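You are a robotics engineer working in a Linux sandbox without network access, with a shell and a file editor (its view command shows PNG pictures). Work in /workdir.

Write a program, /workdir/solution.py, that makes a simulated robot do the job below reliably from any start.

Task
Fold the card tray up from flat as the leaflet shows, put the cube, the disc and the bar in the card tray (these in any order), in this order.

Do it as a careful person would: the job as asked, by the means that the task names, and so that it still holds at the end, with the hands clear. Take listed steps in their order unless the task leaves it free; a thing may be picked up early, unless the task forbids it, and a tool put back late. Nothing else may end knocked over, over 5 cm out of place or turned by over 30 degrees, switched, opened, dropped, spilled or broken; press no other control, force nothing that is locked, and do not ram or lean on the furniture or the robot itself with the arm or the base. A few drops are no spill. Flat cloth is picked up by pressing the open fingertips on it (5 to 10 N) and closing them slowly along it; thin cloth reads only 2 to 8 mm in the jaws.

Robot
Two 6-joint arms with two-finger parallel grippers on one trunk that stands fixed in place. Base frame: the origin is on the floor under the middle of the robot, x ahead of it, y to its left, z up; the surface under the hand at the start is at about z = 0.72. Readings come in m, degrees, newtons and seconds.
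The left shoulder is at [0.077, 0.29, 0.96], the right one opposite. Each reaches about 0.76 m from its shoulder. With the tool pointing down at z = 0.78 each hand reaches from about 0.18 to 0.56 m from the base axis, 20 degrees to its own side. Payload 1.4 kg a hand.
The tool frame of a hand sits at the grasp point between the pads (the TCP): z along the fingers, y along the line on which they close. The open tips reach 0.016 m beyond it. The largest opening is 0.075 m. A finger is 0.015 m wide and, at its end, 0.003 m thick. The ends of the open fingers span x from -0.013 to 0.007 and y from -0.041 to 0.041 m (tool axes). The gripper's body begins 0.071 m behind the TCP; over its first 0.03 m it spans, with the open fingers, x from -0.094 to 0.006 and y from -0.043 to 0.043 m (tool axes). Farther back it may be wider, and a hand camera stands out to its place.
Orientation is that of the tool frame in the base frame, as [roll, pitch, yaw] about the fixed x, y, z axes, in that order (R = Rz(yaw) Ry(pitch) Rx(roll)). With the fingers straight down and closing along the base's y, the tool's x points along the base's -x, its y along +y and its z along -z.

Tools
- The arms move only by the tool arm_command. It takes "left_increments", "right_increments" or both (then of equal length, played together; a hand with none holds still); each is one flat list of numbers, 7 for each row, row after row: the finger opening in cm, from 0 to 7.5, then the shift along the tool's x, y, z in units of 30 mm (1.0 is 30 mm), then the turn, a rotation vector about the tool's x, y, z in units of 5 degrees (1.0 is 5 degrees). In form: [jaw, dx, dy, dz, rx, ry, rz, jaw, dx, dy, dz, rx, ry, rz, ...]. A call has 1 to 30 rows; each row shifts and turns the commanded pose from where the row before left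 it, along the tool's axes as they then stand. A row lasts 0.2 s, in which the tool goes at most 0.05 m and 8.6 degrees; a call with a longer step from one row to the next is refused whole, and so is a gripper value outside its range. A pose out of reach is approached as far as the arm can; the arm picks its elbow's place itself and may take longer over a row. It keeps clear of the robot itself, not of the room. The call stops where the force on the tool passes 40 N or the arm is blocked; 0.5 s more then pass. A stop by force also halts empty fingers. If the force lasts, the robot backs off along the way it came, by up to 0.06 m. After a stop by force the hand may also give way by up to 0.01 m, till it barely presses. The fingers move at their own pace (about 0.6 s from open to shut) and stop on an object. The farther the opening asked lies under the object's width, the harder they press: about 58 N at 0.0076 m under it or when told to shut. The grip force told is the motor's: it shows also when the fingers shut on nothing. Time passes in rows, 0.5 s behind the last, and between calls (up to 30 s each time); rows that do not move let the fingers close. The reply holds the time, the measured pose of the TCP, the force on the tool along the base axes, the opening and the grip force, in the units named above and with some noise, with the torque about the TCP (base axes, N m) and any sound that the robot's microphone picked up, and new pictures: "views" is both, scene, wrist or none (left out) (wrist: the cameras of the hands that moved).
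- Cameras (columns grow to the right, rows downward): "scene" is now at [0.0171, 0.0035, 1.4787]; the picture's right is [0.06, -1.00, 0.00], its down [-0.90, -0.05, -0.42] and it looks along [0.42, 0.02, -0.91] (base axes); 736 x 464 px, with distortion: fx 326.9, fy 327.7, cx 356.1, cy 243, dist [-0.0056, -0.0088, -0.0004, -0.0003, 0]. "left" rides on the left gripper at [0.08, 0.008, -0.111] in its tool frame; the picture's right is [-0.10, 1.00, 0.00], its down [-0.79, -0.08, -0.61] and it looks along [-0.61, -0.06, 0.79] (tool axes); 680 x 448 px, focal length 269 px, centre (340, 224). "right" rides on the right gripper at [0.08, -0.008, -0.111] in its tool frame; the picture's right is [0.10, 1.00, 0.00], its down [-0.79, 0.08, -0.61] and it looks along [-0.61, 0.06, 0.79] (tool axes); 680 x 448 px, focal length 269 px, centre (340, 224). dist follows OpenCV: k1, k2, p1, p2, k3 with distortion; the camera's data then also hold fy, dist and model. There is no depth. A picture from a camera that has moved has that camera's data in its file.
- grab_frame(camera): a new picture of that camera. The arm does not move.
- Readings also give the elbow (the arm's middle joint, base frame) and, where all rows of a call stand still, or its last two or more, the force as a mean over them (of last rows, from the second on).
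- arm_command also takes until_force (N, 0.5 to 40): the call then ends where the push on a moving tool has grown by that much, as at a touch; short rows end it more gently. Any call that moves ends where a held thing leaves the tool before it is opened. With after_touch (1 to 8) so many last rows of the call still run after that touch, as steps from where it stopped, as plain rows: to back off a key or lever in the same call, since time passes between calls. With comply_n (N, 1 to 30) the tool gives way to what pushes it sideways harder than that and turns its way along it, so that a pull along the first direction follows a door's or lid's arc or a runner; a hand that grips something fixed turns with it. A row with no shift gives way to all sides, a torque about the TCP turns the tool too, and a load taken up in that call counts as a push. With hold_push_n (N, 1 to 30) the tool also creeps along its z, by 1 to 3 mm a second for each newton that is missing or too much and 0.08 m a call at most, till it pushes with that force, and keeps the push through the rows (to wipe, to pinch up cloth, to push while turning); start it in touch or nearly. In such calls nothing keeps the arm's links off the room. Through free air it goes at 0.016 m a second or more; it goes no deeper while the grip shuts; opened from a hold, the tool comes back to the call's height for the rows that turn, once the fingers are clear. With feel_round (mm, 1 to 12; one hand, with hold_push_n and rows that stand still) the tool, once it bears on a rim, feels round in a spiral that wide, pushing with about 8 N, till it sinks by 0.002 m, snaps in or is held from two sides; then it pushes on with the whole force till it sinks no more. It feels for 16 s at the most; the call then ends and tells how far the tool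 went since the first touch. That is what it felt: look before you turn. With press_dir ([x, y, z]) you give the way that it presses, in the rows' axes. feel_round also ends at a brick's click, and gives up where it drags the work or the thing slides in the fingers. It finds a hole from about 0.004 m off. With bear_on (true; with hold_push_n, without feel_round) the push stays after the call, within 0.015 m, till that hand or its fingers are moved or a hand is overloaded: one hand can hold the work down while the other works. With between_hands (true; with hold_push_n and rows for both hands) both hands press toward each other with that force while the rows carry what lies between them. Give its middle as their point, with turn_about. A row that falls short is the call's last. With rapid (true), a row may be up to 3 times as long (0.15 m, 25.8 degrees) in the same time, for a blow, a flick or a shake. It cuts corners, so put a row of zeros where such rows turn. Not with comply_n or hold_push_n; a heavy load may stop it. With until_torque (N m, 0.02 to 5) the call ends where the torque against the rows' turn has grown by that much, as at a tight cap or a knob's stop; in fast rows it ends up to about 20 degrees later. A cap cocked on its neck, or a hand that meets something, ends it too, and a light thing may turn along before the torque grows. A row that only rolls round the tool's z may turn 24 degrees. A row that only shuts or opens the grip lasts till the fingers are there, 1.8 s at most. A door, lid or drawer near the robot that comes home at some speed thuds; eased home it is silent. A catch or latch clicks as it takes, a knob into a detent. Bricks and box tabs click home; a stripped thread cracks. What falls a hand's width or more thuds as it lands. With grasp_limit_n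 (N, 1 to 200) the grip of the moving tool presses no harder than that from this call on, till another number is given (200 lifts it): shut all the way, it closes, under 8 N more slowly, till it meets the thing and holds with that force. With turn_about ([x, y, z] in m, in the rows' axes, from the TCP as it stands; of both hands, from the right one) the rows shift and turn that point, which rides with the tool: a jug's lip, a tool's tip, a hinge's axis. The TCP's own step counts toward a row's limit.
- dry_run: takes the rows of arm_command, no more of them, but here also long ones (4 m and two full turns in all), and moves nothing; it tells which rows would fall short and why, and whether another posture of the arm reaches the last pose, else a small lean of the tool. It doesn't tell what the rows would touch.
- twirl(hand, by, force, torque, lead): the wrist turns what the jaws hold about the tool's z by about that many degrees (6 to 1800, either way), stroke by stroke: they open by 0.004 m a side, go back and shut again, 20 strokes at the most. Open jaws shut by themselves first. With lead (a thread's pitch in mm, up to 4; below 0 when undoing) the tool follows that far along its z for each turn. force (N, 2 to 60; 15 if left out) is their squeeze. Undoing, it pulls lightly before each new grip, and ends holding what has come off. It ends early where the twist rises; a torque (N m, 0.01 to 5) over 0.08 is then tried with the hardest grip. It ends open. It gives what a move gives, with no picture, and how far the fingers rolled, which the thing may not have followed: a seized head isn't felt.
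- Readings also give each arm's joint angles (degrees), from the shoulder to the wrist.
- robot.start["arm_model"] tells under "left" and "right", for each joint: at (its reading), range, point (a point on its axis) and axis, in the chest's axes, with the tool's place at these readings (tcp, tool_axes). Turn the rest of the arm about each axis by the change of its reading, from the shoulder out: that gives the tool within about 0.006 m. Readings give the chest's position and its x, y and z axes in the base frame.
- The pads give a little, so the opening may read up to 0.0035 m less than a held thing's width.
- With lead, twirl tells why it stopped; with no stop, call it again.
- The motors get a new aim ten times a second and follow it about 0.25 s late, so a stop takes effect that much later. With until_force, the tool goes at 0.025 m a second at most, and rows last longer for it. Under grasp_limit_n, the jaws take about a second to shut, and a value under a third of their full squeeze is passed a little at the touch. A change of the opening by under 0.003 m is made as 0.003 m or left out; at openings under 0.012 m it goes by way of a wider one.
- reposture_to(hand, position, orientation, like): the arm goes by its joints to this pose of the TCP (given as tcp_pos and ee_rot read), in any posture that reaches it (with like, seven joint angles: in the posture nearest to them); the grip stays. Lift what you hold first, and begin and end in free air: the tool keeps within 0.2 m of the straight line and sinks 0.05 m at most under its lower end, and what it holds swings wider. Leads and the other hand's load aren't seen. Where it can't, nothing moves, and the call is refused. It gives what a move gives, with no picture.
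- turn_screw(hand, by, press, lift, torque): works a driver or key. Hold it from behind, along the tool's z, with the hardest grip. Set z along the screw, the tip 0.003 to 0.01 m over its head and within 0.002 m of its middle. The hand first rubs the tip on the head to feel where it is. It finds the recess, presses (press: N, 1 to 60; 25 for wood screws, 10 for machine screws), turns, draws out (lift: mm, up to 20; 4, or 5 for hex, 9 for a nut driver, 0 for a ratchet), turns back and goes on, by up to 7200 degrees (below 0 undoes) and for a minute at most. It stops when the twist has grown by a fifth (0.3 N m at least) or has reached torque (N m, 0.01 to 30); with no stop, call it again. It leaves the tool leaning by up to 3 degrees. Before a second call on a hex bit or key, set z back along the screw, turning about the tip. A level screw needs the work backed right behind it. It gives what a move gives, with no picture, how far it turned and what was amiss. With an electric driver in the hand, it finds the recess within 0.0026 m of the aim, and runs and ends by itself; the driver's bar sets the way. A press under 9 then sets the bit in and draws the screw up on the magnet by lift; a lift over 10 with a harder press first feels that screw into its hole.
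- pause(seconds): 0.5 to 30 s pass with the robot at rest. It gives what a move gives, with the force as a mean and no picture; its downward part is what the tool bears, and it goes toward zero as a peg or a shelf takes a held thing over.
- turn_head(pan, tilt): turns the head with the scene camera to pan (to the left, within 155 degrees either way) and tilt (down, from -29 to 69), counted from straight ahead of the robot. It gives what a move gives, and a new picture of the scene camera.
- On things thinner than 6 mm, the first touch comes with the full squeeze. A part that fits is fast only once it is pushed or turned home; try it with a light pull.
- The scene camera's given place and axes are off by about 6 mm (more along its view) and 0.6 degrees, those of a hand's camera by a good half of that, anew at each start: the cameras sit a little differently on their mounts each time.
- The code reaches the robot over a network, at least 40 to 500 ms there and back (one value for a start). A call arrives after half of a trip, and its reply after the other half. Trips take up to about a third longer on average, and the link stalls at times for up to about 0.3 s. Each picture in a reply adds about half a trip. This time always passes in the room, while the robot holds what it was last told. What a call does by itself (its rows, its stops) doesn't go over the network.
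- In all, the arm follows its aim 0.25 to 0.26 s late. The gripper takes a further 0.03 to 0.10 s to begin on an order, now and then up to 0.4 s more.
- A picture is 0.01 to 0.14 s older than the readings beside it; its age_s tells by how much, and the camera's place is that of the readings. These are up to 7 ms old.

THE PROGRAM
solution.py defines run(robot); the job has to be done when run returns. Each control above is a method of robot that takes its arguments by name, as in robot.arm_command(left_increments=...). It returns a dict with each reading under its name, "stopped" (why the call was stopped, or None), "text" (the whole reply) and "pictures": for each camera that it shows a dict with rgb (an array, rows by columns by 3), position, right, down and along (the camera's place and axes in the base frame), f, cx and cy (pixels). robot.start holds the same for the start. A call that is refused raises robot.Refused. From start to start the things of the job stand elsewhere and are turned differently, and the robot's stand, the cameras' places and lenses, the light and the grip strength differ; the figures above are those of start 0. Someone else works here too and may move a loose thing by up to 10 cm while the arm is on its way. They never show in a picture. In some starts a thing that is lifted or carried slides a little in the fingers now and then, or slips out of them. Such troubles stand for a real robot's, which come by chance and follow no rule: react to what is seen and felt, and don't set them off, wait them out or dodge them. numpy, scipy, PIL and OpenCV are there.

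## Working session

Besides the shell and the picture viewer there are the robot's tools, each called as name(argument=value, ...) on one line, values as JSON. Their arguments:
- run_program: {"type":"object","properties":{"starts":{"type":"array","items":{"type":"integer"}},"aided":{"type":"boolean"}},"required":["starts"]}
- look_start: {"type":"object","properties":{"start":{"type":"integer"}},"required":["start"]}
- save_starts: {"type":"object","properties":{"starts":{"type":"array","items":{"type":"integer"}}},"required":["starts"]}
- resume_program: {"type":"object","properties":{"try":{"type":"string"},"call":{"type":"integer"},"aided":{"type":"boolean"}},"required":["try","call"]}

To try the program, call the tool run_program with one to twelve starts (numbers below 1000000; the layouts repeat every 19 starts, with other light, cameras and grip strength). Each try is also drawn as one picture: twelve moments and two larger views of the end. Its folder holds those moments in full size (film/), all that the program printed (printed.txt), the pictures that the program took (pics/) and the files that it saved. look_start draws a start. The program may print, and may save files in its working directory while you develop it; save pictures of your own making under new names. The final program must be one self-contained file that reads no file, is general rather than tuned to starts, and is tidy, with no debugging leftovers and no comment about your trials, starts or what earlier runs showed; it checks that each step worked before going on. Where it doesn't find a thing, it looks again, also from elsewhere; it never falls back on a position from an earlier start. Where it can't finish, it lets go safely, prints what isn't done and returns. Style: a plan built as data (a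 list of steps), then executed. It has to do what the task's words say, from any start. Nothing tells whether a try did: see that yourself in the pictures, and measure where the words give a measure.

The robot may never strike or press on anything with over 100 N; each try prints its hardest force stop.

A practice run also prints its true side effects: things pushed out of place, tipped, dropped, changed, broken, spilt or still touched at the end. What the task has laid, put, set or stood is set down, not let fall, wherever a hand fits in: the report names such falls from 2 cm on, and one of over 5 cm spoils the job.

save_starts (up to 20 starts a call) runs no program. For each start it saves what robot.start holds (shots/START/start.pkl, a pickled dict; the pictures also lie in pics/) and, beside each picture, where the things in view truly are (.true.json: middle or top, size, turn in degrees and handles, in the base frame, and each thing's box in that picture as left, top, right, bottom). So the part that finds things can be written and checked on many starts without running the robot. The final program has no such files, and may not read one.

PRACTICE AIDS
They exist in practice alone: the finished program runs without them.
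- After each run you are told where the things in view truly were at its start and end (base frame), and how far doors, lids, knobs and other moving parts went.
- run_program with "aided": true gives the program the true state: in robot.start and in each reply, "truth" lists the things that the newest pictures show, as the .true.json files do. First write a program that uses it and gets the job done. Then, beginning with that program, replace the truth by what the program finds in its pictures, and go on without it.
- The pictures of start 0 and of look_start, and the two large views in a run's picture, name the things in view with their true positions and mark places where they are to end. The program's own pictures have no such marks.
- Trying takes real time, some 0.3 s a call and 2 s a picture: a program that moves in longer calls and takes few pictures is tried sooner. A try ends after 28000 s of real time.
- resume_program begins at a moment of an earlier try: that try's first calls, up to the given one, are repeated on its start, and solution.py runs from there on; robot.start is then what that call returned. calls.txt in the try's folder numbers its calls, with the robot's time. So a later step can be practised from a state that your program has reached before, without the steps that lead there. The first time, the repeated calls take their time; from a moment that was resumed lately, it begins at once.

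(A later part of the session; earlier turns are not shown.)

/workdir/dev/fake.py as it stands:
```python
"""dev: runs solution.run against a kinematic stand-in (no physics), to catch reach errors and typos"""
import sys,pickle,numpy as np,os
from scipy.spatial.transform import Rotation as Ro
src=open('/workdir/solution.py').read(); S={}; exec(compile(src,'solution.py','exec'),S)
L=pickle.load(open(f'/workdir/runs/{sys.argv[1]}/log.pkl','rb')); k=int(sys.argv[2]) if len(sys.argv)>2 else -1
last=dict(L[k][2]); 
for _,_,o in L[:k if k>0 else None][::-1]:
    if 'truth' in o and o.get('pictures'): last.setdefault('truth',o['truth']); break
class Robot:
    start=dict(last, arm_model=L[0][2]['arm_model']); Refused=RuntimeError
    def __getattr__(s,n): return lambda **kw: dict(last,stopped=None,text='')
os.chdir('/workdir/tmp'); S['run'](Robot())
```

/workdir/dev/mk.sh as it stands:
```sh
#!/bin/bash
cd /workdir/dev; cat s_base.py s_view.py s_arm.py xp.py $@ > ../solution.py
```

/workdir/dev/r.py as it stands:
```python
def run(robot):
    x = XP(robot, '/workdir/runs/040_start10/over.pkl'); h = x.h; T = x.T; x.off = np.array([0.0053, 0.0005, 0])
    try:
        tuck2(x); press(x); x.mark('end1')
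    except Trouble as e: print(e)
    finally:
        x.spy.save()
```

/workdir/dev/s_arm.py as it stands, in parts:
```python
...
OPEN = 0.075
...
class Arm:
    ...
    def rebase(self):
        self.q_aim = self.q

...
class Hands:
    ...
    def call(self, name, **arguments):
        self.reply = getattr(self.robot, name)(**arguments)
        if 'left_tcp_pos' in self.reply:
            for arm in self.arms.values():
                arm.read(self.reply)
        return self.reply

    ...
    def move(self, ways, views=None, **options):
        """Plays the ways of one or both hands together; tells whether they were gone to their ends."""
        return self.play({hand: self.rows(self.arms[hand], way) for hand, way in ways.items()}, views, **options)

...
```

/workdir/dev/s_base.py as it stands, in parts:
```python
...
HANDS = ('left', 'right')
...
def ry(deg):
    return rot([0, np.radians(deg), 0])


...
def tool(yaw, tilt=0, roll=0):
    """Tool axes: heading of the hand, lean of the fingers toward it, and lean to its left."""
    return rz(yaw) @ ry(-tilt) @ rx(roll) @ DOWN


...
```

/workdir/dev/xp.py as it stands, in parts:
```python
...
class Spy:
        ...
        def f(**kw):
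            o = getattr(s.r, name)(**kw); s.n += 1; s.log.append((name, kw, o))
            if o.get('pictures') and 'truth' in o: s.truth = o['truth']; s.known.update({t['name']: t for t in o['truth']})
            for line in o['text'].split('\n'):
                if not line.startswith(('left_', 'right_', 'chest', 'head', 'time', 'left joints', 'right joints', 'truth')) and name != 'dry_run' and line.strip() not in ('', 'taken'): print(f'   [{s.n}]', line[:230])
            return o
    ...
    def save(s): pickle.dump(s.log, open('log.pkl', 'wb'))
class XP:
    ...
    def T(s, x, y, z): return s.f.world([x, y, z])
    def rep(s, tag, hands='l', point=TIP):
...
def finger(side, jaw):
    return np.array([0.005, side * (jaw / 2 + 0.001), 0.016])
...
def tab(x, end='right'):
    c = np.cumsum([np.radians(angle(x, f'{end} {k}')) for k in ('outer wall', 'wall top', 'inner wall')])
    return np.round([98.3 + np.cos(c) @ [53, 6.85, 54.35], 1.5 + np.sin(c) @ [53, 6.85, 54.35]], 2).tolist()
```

```bash
cd /workdir/runs; for r in 040 041 042 043 044 045 046 047 048 049 050 051; do echo "== $r"; grep -v "stops so far" ${r}_start10/printed.txt | cut -c1-175 | sed 's/bw=[0-9]* fw=[0-9]* lfe=-12//' | tail -9; done | cut -c1-170 | head -120
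```

```text
== 040
   [84] stopped in row 4 (right hand): the held thing left the tool; the commanded pose is now the measured one
 84 in 0.0213 8.2: r aim [78.1 -4.1  9.6] at [78.1 -4.1  9.6] F [0.3 0.2 1.7] |  rbe=90 rfe=90 riw=82 row=90 rwt=83 tray [0.7 1.2 1. ] 0 0
   [85] stopped in row 4 (right hand): the held thing left the tool; the commanded pose is now the measured one
 85 in 0.014 0.0: r aim [86.7 -4.2 10.6] at [86.7 -4.2 10.6] F [-0.1 -0.  -0.7] |  rbe=90 rfe=90 riw=106 row=90 rwt=70 tray [-0.3  1.   1. ] 0 0
 86 shut 0.0088 25.7: r aim [90.6 -5.  12. ] at [90.6 -3.8 10.9] F [-2.6  1.8  0.4] |  rbe=90 rfe=90 riw=111 row=90 rwt=69 tray [-0.3  1.   2. ] -1 0
 87 loose 0.0115 3.3: r aim [89.8 -5.  10. ] at [89.  -4.  10.4] F [-2.5  2.4 -0.6] |  rbe=90 rfe=90 riw=107 row=90 rwt=70 tray [0.7 1.2 1. ] 0 0
 88 loose 0.0143 0.0: r aim [88.1 -5.  10. ] at [86.2 -4.7 10.2] F [-0.3  1.3 -0.9] |  rbe=90 rfe=90 riw=107 row=90 rwt=70 tray [0.7 1.2 1. ] 0 0
 89 off 0.0353 0.0: r aim [ 76.4  -7.  109.6] at [ 75.4  -6.9 108.9] F [-0.7  2.3 -2. ] |  rbe=90 rfe=90 riw=107 row=90 rwt=70 tray [0.7 1.2 1. ] 0 0
MARK end1 89
== 041
 90 over: r aim [93. -3. 64.] at [92.  -3.6 66.1] F [-0.4 -0.4  2.9] |  rbe=90 rfe=90 riw=107 row=90 rwt=70 tray [0.7 1.2 1. ] 0 0
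 91 z 56: r aim [93. -3. 56.] at [92.3 -3.2 58.3] F [ 0.1 -0.3  2.3] |  rbe=90 rfe=90 riw=107 row=90 rwt=70 tray [0.7 1.2 1. ] 0 0
 92 z 51: r aim [93. -3. 51.] at [91.7 -3.3 54.7] F [2.1 0.4 8.9] |  rbe=90 rfe=90 riw=107 row=90 rwt=70 tray [0.7 1.2 1. ] 0 0
 93 z 46: r aim [93. -3. 46.] at [92.2 -3.6 53.6] F [ 1.  -2.7 20.8] |  rbe=90 rfe=90 riw=106 row=90 rwt=71 tray [0.7 1.2 1. ] 0 0
 94 z 41: r aim [93. -3. 41.] at [93.3 -4.7 51.2] F [ 0.8 -2.  28.3] |  rbe=90 rfe=90 riw=106 row=90 rwt=71 tray [0.7 1.2 1. ] 0 0
 95 z 36: r aim [93. -3. 36.] at [94.3 -7.4 48.2] F [ 0.6 -3.  33.3] |  rbe=90 rfe=90 riw=107 row=90 rwt=70 tray [0.7 1.2 1. ] 0 0
 96 off: r aim [ 93.  -3. 100.] at [93.  -3.7 98.6] F [-0.7 -0.2 -4. ] |  rbe=90 rfe=90 riw=107 row=90 rwt=70 tray [0.7 1.2 1. ] 0 0
MARK pressed 96
== 042
the left hand cannot reach [ 0.4 -0.1  0.8]
== 043
the right hand cannot reach [ 0.4 -0.2  0.9]
== 044
MARK looked 102
== 045
 90 down 0.0353 0.1: r aim [76.3 -7.  12.6] at [75.1 -7.7 15.2] F [-0.5 -0.3  3. ] |  rbe=90 rfe=90 riw=107 row=90 rwt=70 tray [0.7 1.2 1. ] 0 0
 91 shut 0.0091 7.6: r aim [89.4 -7.  12.6] at [89.3 -6.2 14. ] F [ 1.9 -2.8  1.9] |  rbe=90 rfe=90 riw=110 row=90 rwt=70 tray [0.7 1.2 1. ] -1 0
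 92 ease 0.0091 8.1: r aim [89.4 -7.  12.6] at [89.3 -6.2 14. ] F [ 1.4 -1.8  2.2] |  rbe=90 rfe=90 riw=110 row=90 rwt=70 tray [0.7 1.2 1. ] -1 0
 93 ease 0.0088 34.6: r aim [89.6 -7.  12.6] at [89.5 -6.1 14. ] F [ 1.7 -2.   3.1] |  rbe=90 rfe=90 riw=110 row=90 rwt=70 tray [0.7 1.2 1. ] -1 0
 94 drag 0.0088 34.0: r aim [89.6 -7.   6.6] at [89.7 -7.  12.6] F [ 1.5 -2.6 14.8] |  rbe=90 rfe=90 riw=110 row=90 rwt=70 tray [0.7 1.2 1. ] -1 0
 95 drag 0.0088 34.2: r aim [89.6 -7.   2.6] at [89.8 -7.3 11.6] F [ 3.1 -4.8 28.3] |  rbe=90 rfe=90 riw=110 row=90 rwt=70 tray [0.7 1.2 1. ] -1 0
 96 off 0.0347 0.2: r aim [ 76.7  -7.  109.6] at [ 76.7  -5.5 107.9] F [ 0.7 -0.1 -2.8] |  rbe=90 rfe=90 riw=109 row=90 rwt=70 tray [0.7 1.2 1. ] 0 0
MARK end1 96
== 046
 92 push [88.84, 2.65]: r aim [92.8 -5.  13. ] at [89.6 -6.  14.7] F [-2.4  1.7 -0.1] |  rbe=90 rfe=90 riw=107 row=90 rwt=70 tray [0.7 1.2 1. ] 0 0
 93 push [76.19, 5.25]: r aim [96.8 -5.  11. ] at [93.4 -5.6 12.6] F [-1.   1.6  1.8] |  rbe=89 rfe=89 riw=92 row=88 rwt=72 tray [15.3  1.   1. ] 0 0
 94 push [77.88, 4.31]: r aim [100.8  -5.    9. ] at [97.7 -5.4 11. ] F [-3.   2.9  0.3] |  rbe=89 rfe=89 riw=91 row=89 rwt=74 tray [18.4  0.8  1. ] 1 0
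 95 push [79.92, 3.46]: r aim [104.8  -5.    7. ] at [101.3  -5.    9.5] F [-1.4 -0.9  2.9] |  rbe=89 rfe=89 riw=91 row=89 rwt=76 tray [20.4  1.3  1. ] 1 0
 96 push [81.07, 2.95]: r aim [104.8  -5.    3. ] at [101.9  -5.3   5.9] F [-1.7  0.1  3.5] |  rbe=89 rfe=89 riw=91 row=89 rwt=78 tray [20.4  1.3  1. ] 1 0
 97 push [72.39, 6.18]: r aim [94.8 -5.   3. ] at [91.7 -5.2  6.1] F [ 1.9 -2.8  2.5] |  rbe=89 rfe=89 riw=83 row=88 rwt=76 tray [20.4  1.3  1. ] 1 0
 98 push [70.84, 7.24]: r aim [85.1 -5.   6. ] at [88.8 -6.5  7.7] F [ 4.1 -4.3  0.9] |  rbe=89 rfe=89 riw=84 row=88 rwt=74 tray [20.4  1.3  2. ] 1 0
 99 off [76.71, 62.13]: r aim [ 80.2  -5.  110. ] at [ 81.   -6.8 107.8] F [ 0.7  0.4 -3. ] |  rbe=89 rfe=90 riw=62 row=51 rwt=54 tray [16.9  2.5  1. ] 1 0
MARK end1 99
== 047
 95 push [88.65, 2.66]: r aim [92.8 -5.  13. ] at [89.8 -6.1 14.8] F [-2.8  1.3  1. ] |  rbe=90 rfe=90 riw=107 row=90 rwt=70 tray [1.7 1.5 1. ] -1 0
 96 push [88.65, 2.66]: r aim [96.8 -5.  11. ] at [90.8 -5.7 13.9] F [-1.8  0.   2. ] |  rbe=90 rfe=90 riw=107 row=90 rwt=70 tray [1.7 1.5 1. ] -1 0
 97 push [88.65, 2.66]: r aim [100.6  -5.    9. ] at [91.  -5.1 12.2] F [-3.6  1.8  1.1] |  rbe=90 rfe=90 riw=107 row=90 rwt=70 tray [1.4 2.4 1. ] -1 0
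 98 push [88.84, 2.64]: r aim [104.6  -5.    7. ] at [92.8 -4.  11.6] F [-4.1  0.6  2.4] |  rbe=90 rfe=90 riw=107 row=90 rwt=70 tray [3.3 3.  1. ] -1 0
 99 push [88.84, 2.64]: r aim [104.6  -5.    3. ] at [92.7 -3.2  8. ] F [-3.7 -0.9  4.2] |  rbe=90 rfe=90 riw=107 row=90 rwt=70 tray [3.3 3.  1. ] -1 0
100 push [88.75, 2.66]: r aim [94.8 -5.   3. ] at [90.2 -4.1  5.7] F [ 0.7 -2.2 -0.2] |  rbe=90 rfe=90 riw=107 row=90 rwt=70 tray [3.3 3.  1. ] -1 0
101 push [88.75, 2.67]: r aim [84.8 -5.   6. ] at [83.9 -6.1  8.2] F [ 3. -3.  2.] |  rbe=90 rfe=90 riw=107 row=90 rwt=70 tray [3.1 3.9 1. ] -1 0
102 off [88.75, 2.67]: r aim [ 79.8  -5.  110. ] at [ 80.1  -7.6 108.9] F [ 0.4  1.1 -3.2] |  rbe=90 rfe=90 riw=107 row=90 rwt=70 tray [3.1 3.9 1. ] -1 0
MARK end1 102
== 048
 97 over [90.37, 2.59]: r aim [94. -3. 64.] at [94.  -2.3 65.5] F [-1.  -0.9  2.9] |  rbe=90 rfe=90 riw=109 row=90 rwt=70 tray [0.7 1.2 1. ] -1 0
 98 z 54 [90.27, 2.59]: r aim [94. -3. 54.] at [93.9 -3.5 57.1] F [ 0.6 -1.   4. ] |  rbe=90 rfe=90 riw=109 row=90 rwt=70 tray [0.7 1.2 1. ] -1 0
 99 z 49 [90.26, 2.57]: r aim [94. -3. 49.] at [94.  -4.  55.4] F [ 1.5  1.2 18.2] |  rbe=90 rfe=90 riw=108 row=90 rwt=70 tray [0.7 1.2 1. ] -1 0
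100 z 44 [90.14, 2.52]: r aim [94. -3. 44.] at [95.  -4.7 53.1] F [ 1.2 -3.1 28.4] |  rbe=90 rfe=90 riw=108 row=90 rwt=70 tray [0.7 1.2 1. ] 0 0
101 z 39 [90.26, 2.56]: r aim [94. -3. 39.] at [97.  -7.3 49.6] F [ 2.4 -3.5 33.3] |  rbe=90 rfe=90 riw=108 row=90 rwt=70 tray [0.7 1.2 1. ] 0 0
102 off [90.08, 2.61]: r aim [ 94.  -3. 100.] at [94.8 -3.2 97.8] F [-0.2  0.5 -4. ] |  rbe=90 rfe=90 riw=108 row=90 rwt=70 tray [0.7 1.2 1. ] 0 0
MARK pressed 102
== 049
 92 shut [91.88, 2.53] 0.0091 9.1: r aim [89.4 20.  12.8] at [88.8 19.7 14.9] F [ 0.2 -0.8  2. ] |  rbe=90 rfe=90 riw=110 row=90 rwt=70 tray [-1.2  0.7  2. 
 93 over [91.97, 2.52]: l aim [ 93. -35.  64.] at [ 93.1 -37.3  63.9] F [-2.1 -2.7  3.3] |  rbe=90 rfe=90 riw=110 row=90 rwt=70 tray [-1.2  0.7  1. ] 0 0
 94 z 55 [91.97, 2.52]: l aim [ 93. -35.  55.] at [ 92.9 -36.9  57.1] F [-1.6 -1.5  4.3] |  rbe=90 rfe=90 riw=110 row=90 rwt=70 tray [-1.2  0.7  1. ] 0 0
 95 z 48 [91.87, 2.52]: l aim [ 93. -35.  48.] at [ 92.2 -31.9  54.6] F [-4.4 -3.9 13.2] |  rbe=90 rfe=90 riw=110 row=90 rwt=70 tray [-1.2  0.7  1. ] 0 0
 96 z 41 [91.95, 2.48]: l aim [ 93. -35.  41.] at [ 92.5 -28.   52.7] F [-6.2 -6.  22.5] |  rbe=90 rfe=90 riw=110 row=90 rwt=70 tray [-1.2  0.7  1. ] 0 0
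 97 z 34 [91.92, 2.38]: l aim [ 93. -35.  34.] at [ 93.  -25.1  51.3] F [-10.4  -8.8  30.1] |  rbe=90 rfe=90 riw=109 row=90 rwt=71 tray [-0.5  1.9  1. ] 0 0
 98 off [91.9, 2.32]: l aim [ -0. -35. 110.] at [ -0.1 -32.1 107.8] F [ 2.4  5.9 -3. ] |  rbe=90 rfe=90 riw=109 row=90 rwt=72 tray [-0.5  1.9  1. ] 0 0
 99 off [57.42, 49.21] 0.0353 0.1: r aim [ 76.4  20.  109.8] at [ 75.3  19.5 108.1] F [-0.3  0.7 -2. ] |  low=2 rbe=86 rfe=90 riw=64 row=72 rwt=53 tray [ 6.
MARK end1 99
== 050
 93 over [91.97, 2.52]: l aim [ 93. -33.  64.] at [ 94.  -35.1  66.4] F [-1.3 -1.7  3.2] |  rbe=90 rfe=90 riw=110 row=90 rwt=70 tray [-1.2  0.7  1. ] 0 0
 94 z 55 [91.97, 2.52]: l aim [ 93. -33.  55.] at [ 93.6 -35.2  58.2] F [-0.5 -0.1  2.5] |  rbe=90 rfe=90 riw=110 row=90 rwt=70 tray [-1.2  0.7  1. ] 0 0
 95 z 48 [91.97, 2.52]: l aim [ 93. -33.  48.] at [ 96.5 -31.8  55. ] F [-1.9 -1.9  4.9] |  rbe=90 rfe=90 riw=110 row=90 rwt=70 tray [-1.2  0.7  1. ] 0 0
 96 z 41 [91.96, 2.49]: l aim [ 93. -33.  41.] at [ 99.8 -31.7  52.2] F [-3.  -4.9  8.1] |  rbe=90 rfe=90 riw=110 row=90 rwt=70 tray [-1.2  0.7  2. ] 0 0
 97 z 34 [91.94, 2.46]: l aim [ 93. -33.  34.] at [102.4 -31.9  50.2] F [-3.7 -3.6  9.3] |  rbe=90 rfe=90 riw=110 row=90 rwt=70 tray [-1.2  0.7  2. ] 0 0
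 98 z 27 [91.91, 2.37]: l aim [ 93. -33.  27.] at [105.3 -32.   48.3] F [-4.6 -4.6 12.7] |  rbe=90 rfe=90 riw=109 row=90 rwt=71 tray [-1.2  0.7  3. ] 0 1
 99 off [91.9, 2.35]: l aim [  0. -33. 110.] at [  0.3 -29.8 107.4] F [ 2.   6.5 -2.9] |  rbe=90 rfe=90 riw=109 row=90 rwt=71 tray [-3.4  1.2  1. ] -1 0
100 off [73.45, 59.64] 0.035 0.2: r aim [ 76.5  20.  109.8] at [ 76.1  19.3 108.6] F [-0.3  0.4 -1.4] |  low=2 rbe=86 rfe=89 riw=64 row=54 rwt=53 tray [-9.5
MARK end1 100
== 051
   [97] stopped in row 3 (right hand): the held thing left the tool; the commanded pose is now the measured one
 97 shut 0.0087 [92.02, 1.75] 0.0084 54.3: r aim [90.3 -7.3 12.7] at [90.3 -7.3 12.7] F [0.2 0.3 0. ] |  rbe=90 rfe=90 riw=104 row=90 rwt=76 tray [0.7 1.2 2
 98 wait [91.93, 1.76] 0.0084 53.9: r aim [90.3 -7.3 12.7] at [90.3 -7.3 12.7] F [-0.9 -0.8 -0.3] |  rbe=90 rfe=90 riw=104 row=90 rwt=76 tray [0.7 1.2 2. ] 
 99 open [90.7, 1.86] 0.0136 0.0: r aim [87.7 -7.3 12.7] at [87.6 -7.2 12.7] F [0.  0.  0.4] |  rbe=90 rfe=90 riw=103 row=90 rwt=76 tray [0.7 1.2 1. ] 0 0
100 shut 0.008 [91.93, 1.8] 0.0088 32.3: r aim [90.1 -7.3 12.7] at [90.  -7.2 12.8] F [ 0.6 -1.1  0.2] |  rbe=90 rfe=90 riw=104 row=90 rwt=76 tray [0.4 2.2 
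101 wait [91.93, 1.8] 0.0088 32.3: r aim [90.1 -7.3 12.7] at [90.  -7.2 12.8] F [-0.1 -0.9 -1. ] |  rbe=90 rfe=90 riw=104 row=90 rwt=76 tray [0.4 2.2 2. ] 0
102 open [90.71, 1.87] 0.0136 0.0: r aim [87.7 -7.3 12.7] at [87.5 -7.2 12.8] F [ 0.  -0.1 -0.6] |  rbe=90 rfe=90 riw=103 row=90 rwt=76 tray [0.7 1.2 1. ] 0
103 off [90.71, 1.87] 0.0347 0.0: r aim [ 76.6  -6.9 109.6] at [ 76.5  -6.1 108.6] F [-0.4 -0.  -3.6] |  rbe=90 rfe=90 riw=103 row=90 rwt=76 tray [0.7 1.2 1
MARK end1 103
```

```bash
cd /workdir/runs; for r in 051 052; do echo "== $r"; grep -v "stops so far" ${r}_start10/printed.txt | sed 's/bw=[0-9]* fw=[0-9]* lfe=-12//' | cut -c1-190; done;  sed -n '/^def run/,$p' 051_start10/solution.py; grep -v "stops so far" 040_start10/printed.txt | head -5 | cut -c1-200
```

```text
== 051
 90 down [88.94, 2.64] 0.0353 0.1: r aim [76.3 -7.  11.6] at [74.9 -7.2 14.1] F [-0.5 -0.3  3.1] |  rbe=90 rfe=90 riw=107 row=90 rwt=70 tray [0.7 1.2 1. ] 0 0
 91 shut 0.0097 [90.66, 2.59] 0.0101 5.5: r aim [88.9 -7.  11.6] at [88.9 -6.7 14.1] F [ 0.1 -0.7  2.9] |  rbe=90 rfe=90 riw=109 row=90 rwt=69 tray [-0.3  1.   1. ] 0 0
 92 wait [90.66, 2.6] 0.0098 5.7: r aim [89.1 -7.  11.6] at [89.1 -6.7 14.1] F [-0.2 -0.1  3.2] |  rbe=90 rfe=90 riw=109 row=90 rwt=69 tray [-0.3  1.   1. ] 0 0
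 93 open [90.75, 2.6] 0.014 0.1: r aim [87.  -7.  11.6] at [86.6 -7.5 13.2] F [ 1.8 -4.   2.1] |  rbe=90 rfe=90 riw=109 row=90 rwt=69 tray [-0.3  1.   1. ] 0 0
   [94] stopped in row 9 (right hand): the held thing left the tool; the commanded pose is now the measured one
 94 shut 0.0092 [90.56, 2.58] 0.0129 0.0: r aim [88.  -7.3 12.6] at [88.  -7.3 12.6] F [-0.3 -0.2 -0.7] |  rbe=90 rfe=90 riw=109 row=90 rwt=70 tray [0.7 1.2 1. ] 0 0
 95 wait [91.77, 1.91] 0.0095 1.2: r aim [89.7 -7.3 12.6] at [89.6 -7.2 12.7] F [ 0.2 -1.   1.1] |  rbe=90 rfe=90 riw=105 row=90 rwt=75 tray [0.7 1.2 2. ] 0 0
 96 open [90.72, 1.91] 0.0136 0.1: r aim [87.7 -7.3 12.6] at [87.5 -7.2 12.7] F [-0.5 -0.5 -1.1] |  rbe=90 rfe=90 riw=103 row=90 rwt=76 tray [0.7 1.2 1. ] 0 0
   [97] stopped in row 3 (right hand): the held thing left the tool; the commanded pose is now the measured one
 97 shut 0.0087 [92.02, 1.75] 0.0084 54.3: r aim [90.3 -7.3 12.7] at [90.3 -7.3 12.7] F [0.2 0.3 0. ] |  rbe=90 rfe=90 riw=104 row=90 rwt=76 tray [0.7 1.2 2. ] 0 0
 98 wait [91.93, 1.76] 0.0084 53.9: r aim [90.3 -7.3 12.7] at [90.3 -7.3 12.7] F [-0.9 -0.8 -0.3] |  rbe=90 rfe=90 riw=104 row=90 rwt=76 tray [0.7 1.2 2. ] 0 0
 99 open [90.7, 1.86] 0.0136 0.0: r aim [87.7 -7.3 12.7] at [87.6 -7.2 12.7] F [0.  0.  0.4] |  rbe=90 rfe=90 riw=103 row=90 rwt=76 tray [0.7 1.2 1. ] 0 0
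100 shut 0.008 [91.93, 1.8] 0.0088 32.3: r aim [90.1 -7.3 12.7] at [90.  -7.2 12.8] F [ 0.6 -1.1  0.2] |  rbe=90 rfe=90 riw=104 row=90 rwt=76 tray [0.4 2.2 2. ] 0 0
101 wait [91.93, 1.8] 0.0088 32.3: r aim [90.1 -7.3 12.7] at [90.  -7.2 12.8] F [-0.1 -0.9 -1. ] |  rbe=90 rfe=90 riw=104 row=90 rwt=76 tray [0.4 2.2 2. ] 0 0
102 open [90.71, 1.87] 0.0136 0.0: r aim [87.7 -7.3 12.7] at [87.5 -7.2 12.8] F [ 0.  -0.1 -0.6] |  rbe=90 rfe=90 riw=103 row=90 rwt=76 tray [0.7 1.2 1. ] 0 0
103 off [90.71, 1.87] 0.0347 0.0: r aim [ 76.6  -6.9 109.6] at [ 76.5  -6.1 108.6] F [-0.4 -0.  -3.6] |  rbe=90 rfe=90 riw=103 row=90 rwt=76 tray [0.7 1.2 1. ] 0 0
MARK end1 103
== 052
104 over [90.71, 1.87]: r aim [93. -3. 64.] at [92.  -2.4 66. ] F [-0.2 -0.4  2.9] |  rbe=90 rfe=90 riw=103 row=90 rwt=76 tray [0.7 1.2 1. ] 0 0
105 z 54 [90.72, 1.54]: r aim [93. -3. 54.] at [93.6 -3.8 56. ] F [0.7 0.9 5. ] |  rbe=90 rfe=90 riw=100 row=90 rwt=79 tray [0.7 1.2 1. ] 0 0
   [106] heard: click, click
106 z 50 [90.69, 1.26]: r aim [93. -3. 50.] at [93.2 -3.9 54.6] F [ 2.  -0.6 12.5] |  rbe=90 rfe=90 riw=98 row=90 rwt=81 tray [0.7 1.2 1. ] 0 0
107 z 46 [91.95, -0.23]: r aim [93. -3. 46.] at [93.2 -4.  52.9] F [ 0.9 -0.5 19. ] |  rbe=90 rfe=90 riw=88 row=90 rwt=93 tray [0.7 1.2 1. ] 0 0
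108 z 42 [91.86, -0.38]: r aim [93. -3. 42.] at [93.3 -4.3 51.6] F [ 1.  -1.8 27.7] |  rbe=90 rfe=90 riw=86 row=90 rwt=94 tray [0.7 1.2 1. ] 0 0
109 z 38 [91.96, -0.39]: r aim [93. -3. 38.] at [94.5 -8.  47.4] F [ 0.3 -1.1 31.3] |  rbe=90 rfe=90 riw=86 row=90 rwt=94 tray [0.7 1.2 1. ] 0 0
110 off [90.68, -0.11]: r aim [ 93.  -3. 100.] at [92.9 -3.8 98.5] F [-1.   1.3 -3. ] |  rbe=90 rfe=90 riw=86 row=90 rwt=93 tray [0.7 1.2 1. ] 0 0
MARK pressed 110
def run(robot):
    x = XP(robot, '/workdir/runs/040_start10/end1.pkl'); h = x.h; T = x.T; a = h.arms['right']; b = h.arms['left']; b.rebase()
    def go(tag, legs, **o):
        h.move({'right': legs + [dict(rest=1)]}, views='wrist', **o); x.rep(f'{tag} {tab(x)} {a.width} {h.reply["right_grip_force"]}', 'r', finger(1, a.width))
    try:
        R = x.f.R @ tool(90, 12)
        go('down', [dict(p=T(95, -5, 12), R=R, jaw=.035, step=.012)])
        for j in (.0097, .0092, .0087, .008):
            go(f'shut {j}', [dict(jaw=j, rows=4, rest=8)], grasp_limit_n=200)
            go('wait', [dict(jaw=j, rows=10)])
            if tab(x)[1] < 1.5: break
            go('open', [dict(jaw=.0135, rows=3)])
        go('off', [dict(jaw=.035, rows=4), dict(p=T(95, -5, 110))])
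        x.mark('end1')
    except Trouble as e: print(e)
    finally:
        x.spy.save()
 82 over 0.0437: r aim [66.6 -5.  40.5] at [63.6 -6.5 43.4] F [ 0.9 -1.6  5.8] | bw=85 fw=88 lfe=-12 rbe=90 rfe=90 riw=16 row=90 rwt=95 tray [1.  0.3 1. ] 0 0
MARK over 82
 83 down 0.0339 1.0: r aim [68. -5.  9.] at [65.9 -4.9  9.6] F [ 3.9 -2.7  4.1] | bw=86 fw=88 lfe=-12 rbe=90 rfe=89 riw=53 row=89 rwt=98 tray [0.7 1.2 1. ] 0 0
   [84] stopped in row 4 (right hand): the held thing left the tool; the commanded pose is now the measured one
 84 in 0.0213 8.2: r aim [78.1 -4.1  9.6] at [78.1 -4.1  9.6] F [0.3 0.2 1.7] | bw=84 fw=88 lfe=-12 rbe=90 rfe=90 riw=82 row=90 rwt=83 tray [0.7 1.2 1. ] 0 0
```

```bash
cd /workdir/dev; cat > e24.py <<'E'
def tuck2(x, tilt=12, y=-5, low=9, high=13, limit=35):
    h = x.h; T = x.T; a = h.arms['right']
    R = lambda r: x.f.R @ ry(r) @ tool(90, tilt)
    leg = lambda X, Z, r, jaw, **k: dict(p=T(X, y, Z), R=R(r), jaw=jaw, point=finger(1, jaw), **k)
    def go(tag, legs, **o):
        if not h.move({'right': legs + [dict(rest=1)]}, views='wrist', **o): h.arms['left'].rebase()
        x.rep(f'{tag} {tab(x)} {a.width} {h.reply["right_grip_force"]}', 'r', mid)
    mid = np.array([0.005, 0, 0.016])
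    go('down', [leg(68, 24, 4, .038, step=.005), leg(68, low, 0, .034, step=.005)])
    go('shut', [dict(p=T(95, y, high), point=mid, jaw=0, rows=5, rest=2)], grasp_limit_n=limit)
    h.call('pause', seconds=10)
    for lim in (3, 5, 2):
        go('open', [dict(p=T(95, y, 16), point=mid, jaw=.014, rows=4)])
        go(f'light {lim}', [dict(jaw=0, rows=6)], grasp_limit_n=lim)
        go('drag', [dict(p=T(95, y, 5), point=mid, rows=10)])
        if tab(x)[1] < 2.2: break
    go('off', [dict(p=T(95, y, 10), point=mid, jaw=.035, rows=4), dict(p=T(95, y, 110))], grasp_limit_n=200)
def press(x, tilt=12, y=-3):
    h = x.h; T = x.T
    h.move({'right': [dict(p=T(93, y, 75), R=x.f.R @ tool(90, tilt), jaw=0, rest=3), dict(p=T(93, y, 44), step=.004, rest=2)]}, views='wrist', grasp_limit_n=200); x.rep(f'press {tab(x)}', 'r')
    h.move({'right': [dict(p=T(93, y, 110))]}, views='wrist'); x.rep('off', '')
E
./mk.sh e24.py r.py; python fake.py 040_start10 | tail -1
```

```text
MARK end1 97
```

resume_program(try="040_start10", call=82, aided=true)

```text
start 10: the program ran to its end; ended at 474 s after 9 calls; force stops 0; side effects: lab tray is still touched; picture: runs/055_start10/film.png
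truly, at the start (base frame, m): card tray middle [0.384, -0.102, 0.721], turned -132.0 degrees; cube middle [0.686, -0.085, 0.736], turned 31.0 degrees; card tray inside top [0.387, -0.105, 0.723], turned -132.0 degrees; disc middle [0.667, 0.176, 0.73], turned -100.0 degrees; bar middle [0.578, 0.119, 0.729], turned -167.0 degrees; card tray left front ear middle [0.402, 0.047, 0.721], turned to 0.0 degrees (shut 90.0, open 0.0); card tray right outer wall middle [0.3, -0.195, 0.721], turned to 0.0 degrees (shut 90.0, open 0.0); card tray right front ear middle [0.238, -0.134, 0.721], turned to 0.0 degrees (shut 90.0, open 0.0); card tray right wall top middle [0.28, -0.217, 0.721], turned to 0.0 degrees (shut 90.0, open 0.0); card tray right inner wall middle [0.261, -0.239, 0.721], turned to 0.0 degrees (shut 90.0, open 0.0); card tray front wall middle [0.319, -0.043, 0.721], turned to 0.0 degrees (shut 90.0, open 0.0); card tray right back ear middle [0.367, -0.251, 0.721], turned to 0.0 degrees (shut 90.0, open 0.0); card tray back wall middle [0.45, -0.161, 0.721], turned to 0.0 degrees (shut 90.0, open 0.0); card tray left outer wall middle [0.468, -0.009, 0.721], turned to 0.0 degrees (shut 90.0, open 0.0); card tray left wall top middle [0.488, 0.013, 0.721], turned to 0.0 degrees (shut 90.0, open 0.0); card tray left inner wall middle [0.508, 0.035, 0.721], turned to 0.0 degrees (shut 90.0, open 0.0)
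truly, at the end (base frame, m): card tray middle [0.412, -0.128, 0.721], turned -105.0 degrees; cube middle [0.686, -0.085, 0.736], turned 31.0 degrees; card tray inside top [0.415, -0.129, 0.723], turned -105.0 degrees; disc middle [0.667, 0.176, 0.73], turned -100.0 degrees; card tray left outer wall middle [0.445, -0.008, 0.722], turned to 0.3 degrees (shut 90.0, open 0.0); card tray right wall top middle [0.386, -0.22, 0.774], turned to 92.5 degrees (shut 90.0, open 0.0); card tray front wall middle [0.351, -0.111, 0.748], turned to 87.9 degrees (shut 90.0, open 0.0); card tray left back ear middle [0.505, -0.027, 0.747], turned to -1.0 degrees (shut 90.0, open 0.0); card tray back wall middle [0.472, -0.145, 0.748], turned to 87.8 degrees (shut 90.0, open 0.0); card tray left front ear middle [0.378, 0.007, 0.747], turned to -12.2 degrees (shut 90.0, open 0.0); card tray left wall top middle [0.453, 0.021, 0.722], turned to 0.5 degrees (shut 90.0, open 0.0); card tray right inner wall middle [0.387, -0.216, 0.748], turned to 86.7 degrees (shut 90.0, open 0.0); card tray right outer wall middle [0.385, -0.223, 0.748], turned to 89.4 degrees (shut 90.0, open 0.0); card tray right front ear middle [0.352, -0.21, 0.748], turned to 89.5 degrees (shut 90.0, open 0.0); card tray right back ear middle [0.42, -0.229, 0.748], turned to 89.5 degrees (shut 90.0, open 0.0); card tray left inner wall middle [0.461, 0.05, 0.722], turned to -0.0 degrees (shut 90.0, open 0.0)
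truly, parts that move: card tray left front ear turns from 90 (shut) to 0 (open) degrees: 0 at the start, -12.3 to 0 on the way, -12.2 at the end; card tray right outer wall turns from 90 (shut) to 0 (open) degrees: 0 at the start, 0 to 90.5 on the way, 89.4 at the end; card tray right front ear turns from 90 (shut) to 0 (open) degrees: 0 at the start, 0 to 90.2 on the way, 89.5 at the end; card tray right wall top turns from 90 (shut) to 0 (open) degrees: 0 at the start, 0 to 98.3 on the way, 92.5 at the end; card tray right inner wall turns from 90 (shut) to 0 (open) degrees: 0 at the start, 0 to 109.6 on the way, 86.7 at the end; card tray front wall turns from 90 (shut) to 0 (open) degrees: 0 at the start, 0 to 87.9 on the way, 87.9 at the end; card tray right back ear turns from 90 (shut) to 0 (open) degrees: 0 at the start, 0 to 90.3 on the way, 89.5 at the end; card tray back wall turns from 90 (shut) to 0 (open) degrees: 0 at the start, 0 to 87.8 on the way, 87.8 at the end
 83 down [65.29, 6.78] 0.0339 0.8: r aim [86. -5.  9.] at [83.6 -4.8  9.4] F [ 2.5 -2.7  3.9] | bw=86 fw=88 lfe=-12 rbe=90 rfe=89 riw=53 row=89 rwt=98 tray [0.7 1.2 1. ] 0 0
 84 shut [91.94, 2.44] 0.0088 34.0: r aim [95. -5. 13.] at [96.  -3.8 12.2] F [ 0.3 -0.4 -3.5] | bw=84 fw=87 lfe=-12 rbe=90 rfe=90 riw=110 row=90 rwt=70 tray [1.7 1.5 2. ] 0 0
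 86 open [90.17, 2.6] 0.0136 0.1: r aim [95. -5. 16.] at [97.1 -4.1 13.7] F [-1.2  2.5 -3. ] | bw=84 fw=87 lfe=-12 rbe=90 rfe=90 riw=108 row=90 rwt=70 tray [1.7 1.5 1. ] 0 0
 87 light 3 [90.66, 2.6] 0.0101 4.5: r aim [95. -5. 16.] at [96.3 -4.5 13.9] F [-1.2  4.6 -0.2] | bw=84 fw=87 lfe=-12 rbe=90 rfe=90 riw=109 row=90 rwt=69 tray [2.6 1.7 2. ] 0 0
 88 drag [91.94, 2.14] 0.0088 30.1: r aim [95. -5.  5.] at [96.8 -5.8 11.5] F [ 2.5 -3.4 23.3] | bw=84 fw=87 lfe=-12 rbe=90 rfe=90 riw=107 row=90 rwt=73 tray [2.6 1.7 1. ] 0 0
 89 off [90.66, 2.03] 0.0347 0.1: r aim [ 95.  -5. 110.] at [ 97.1  -4.7 107.1] F [-0.2  0.6 -3.2] | bw=84 fw=87 lfe=-12 rbe=90 rfe=90 riw=104 row=90 rwt=74 tray [2.4 2.7 1. ] 0 0
   [90] heard: click, click
 90 press [91.96, -0.37]: r aim [93. -3. 44.] at [96.1 -5.5 52. ] F [ 1.  -1.7 27.5] | bw=87 fw=88 lfe=-12 rbe=90 rfe=90 riw=87 row=90 rwt=94 tray [2.4 2.7 1. ] 0 0
 91 off: | bw=88 fw=88 lfe=-12 rbe=90 rfe=90 riw=87 row=89 rwt=92 tray [2.4 2.7 1. ] 0 0
MARK end1 91
```

```bash
cd /workdir/dev
cat > r.py <<'E'
def run(robot):
    x = XP(robot); h = x.h
    park = {'left': dict(p=np.array([0.27, 0.2, 0.95]), R=tool(-30, 10)), 'right': dict(p=np.array([0.25, -0.36, 0.95]), R=tool(0, 10))}
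    h.move({k: [dict(park[k], jaw=OPEN)] for k in HANDS}, views='scene')
    x.spy.save()
E
./mk.sh r.py
```

```text
(no output)
```

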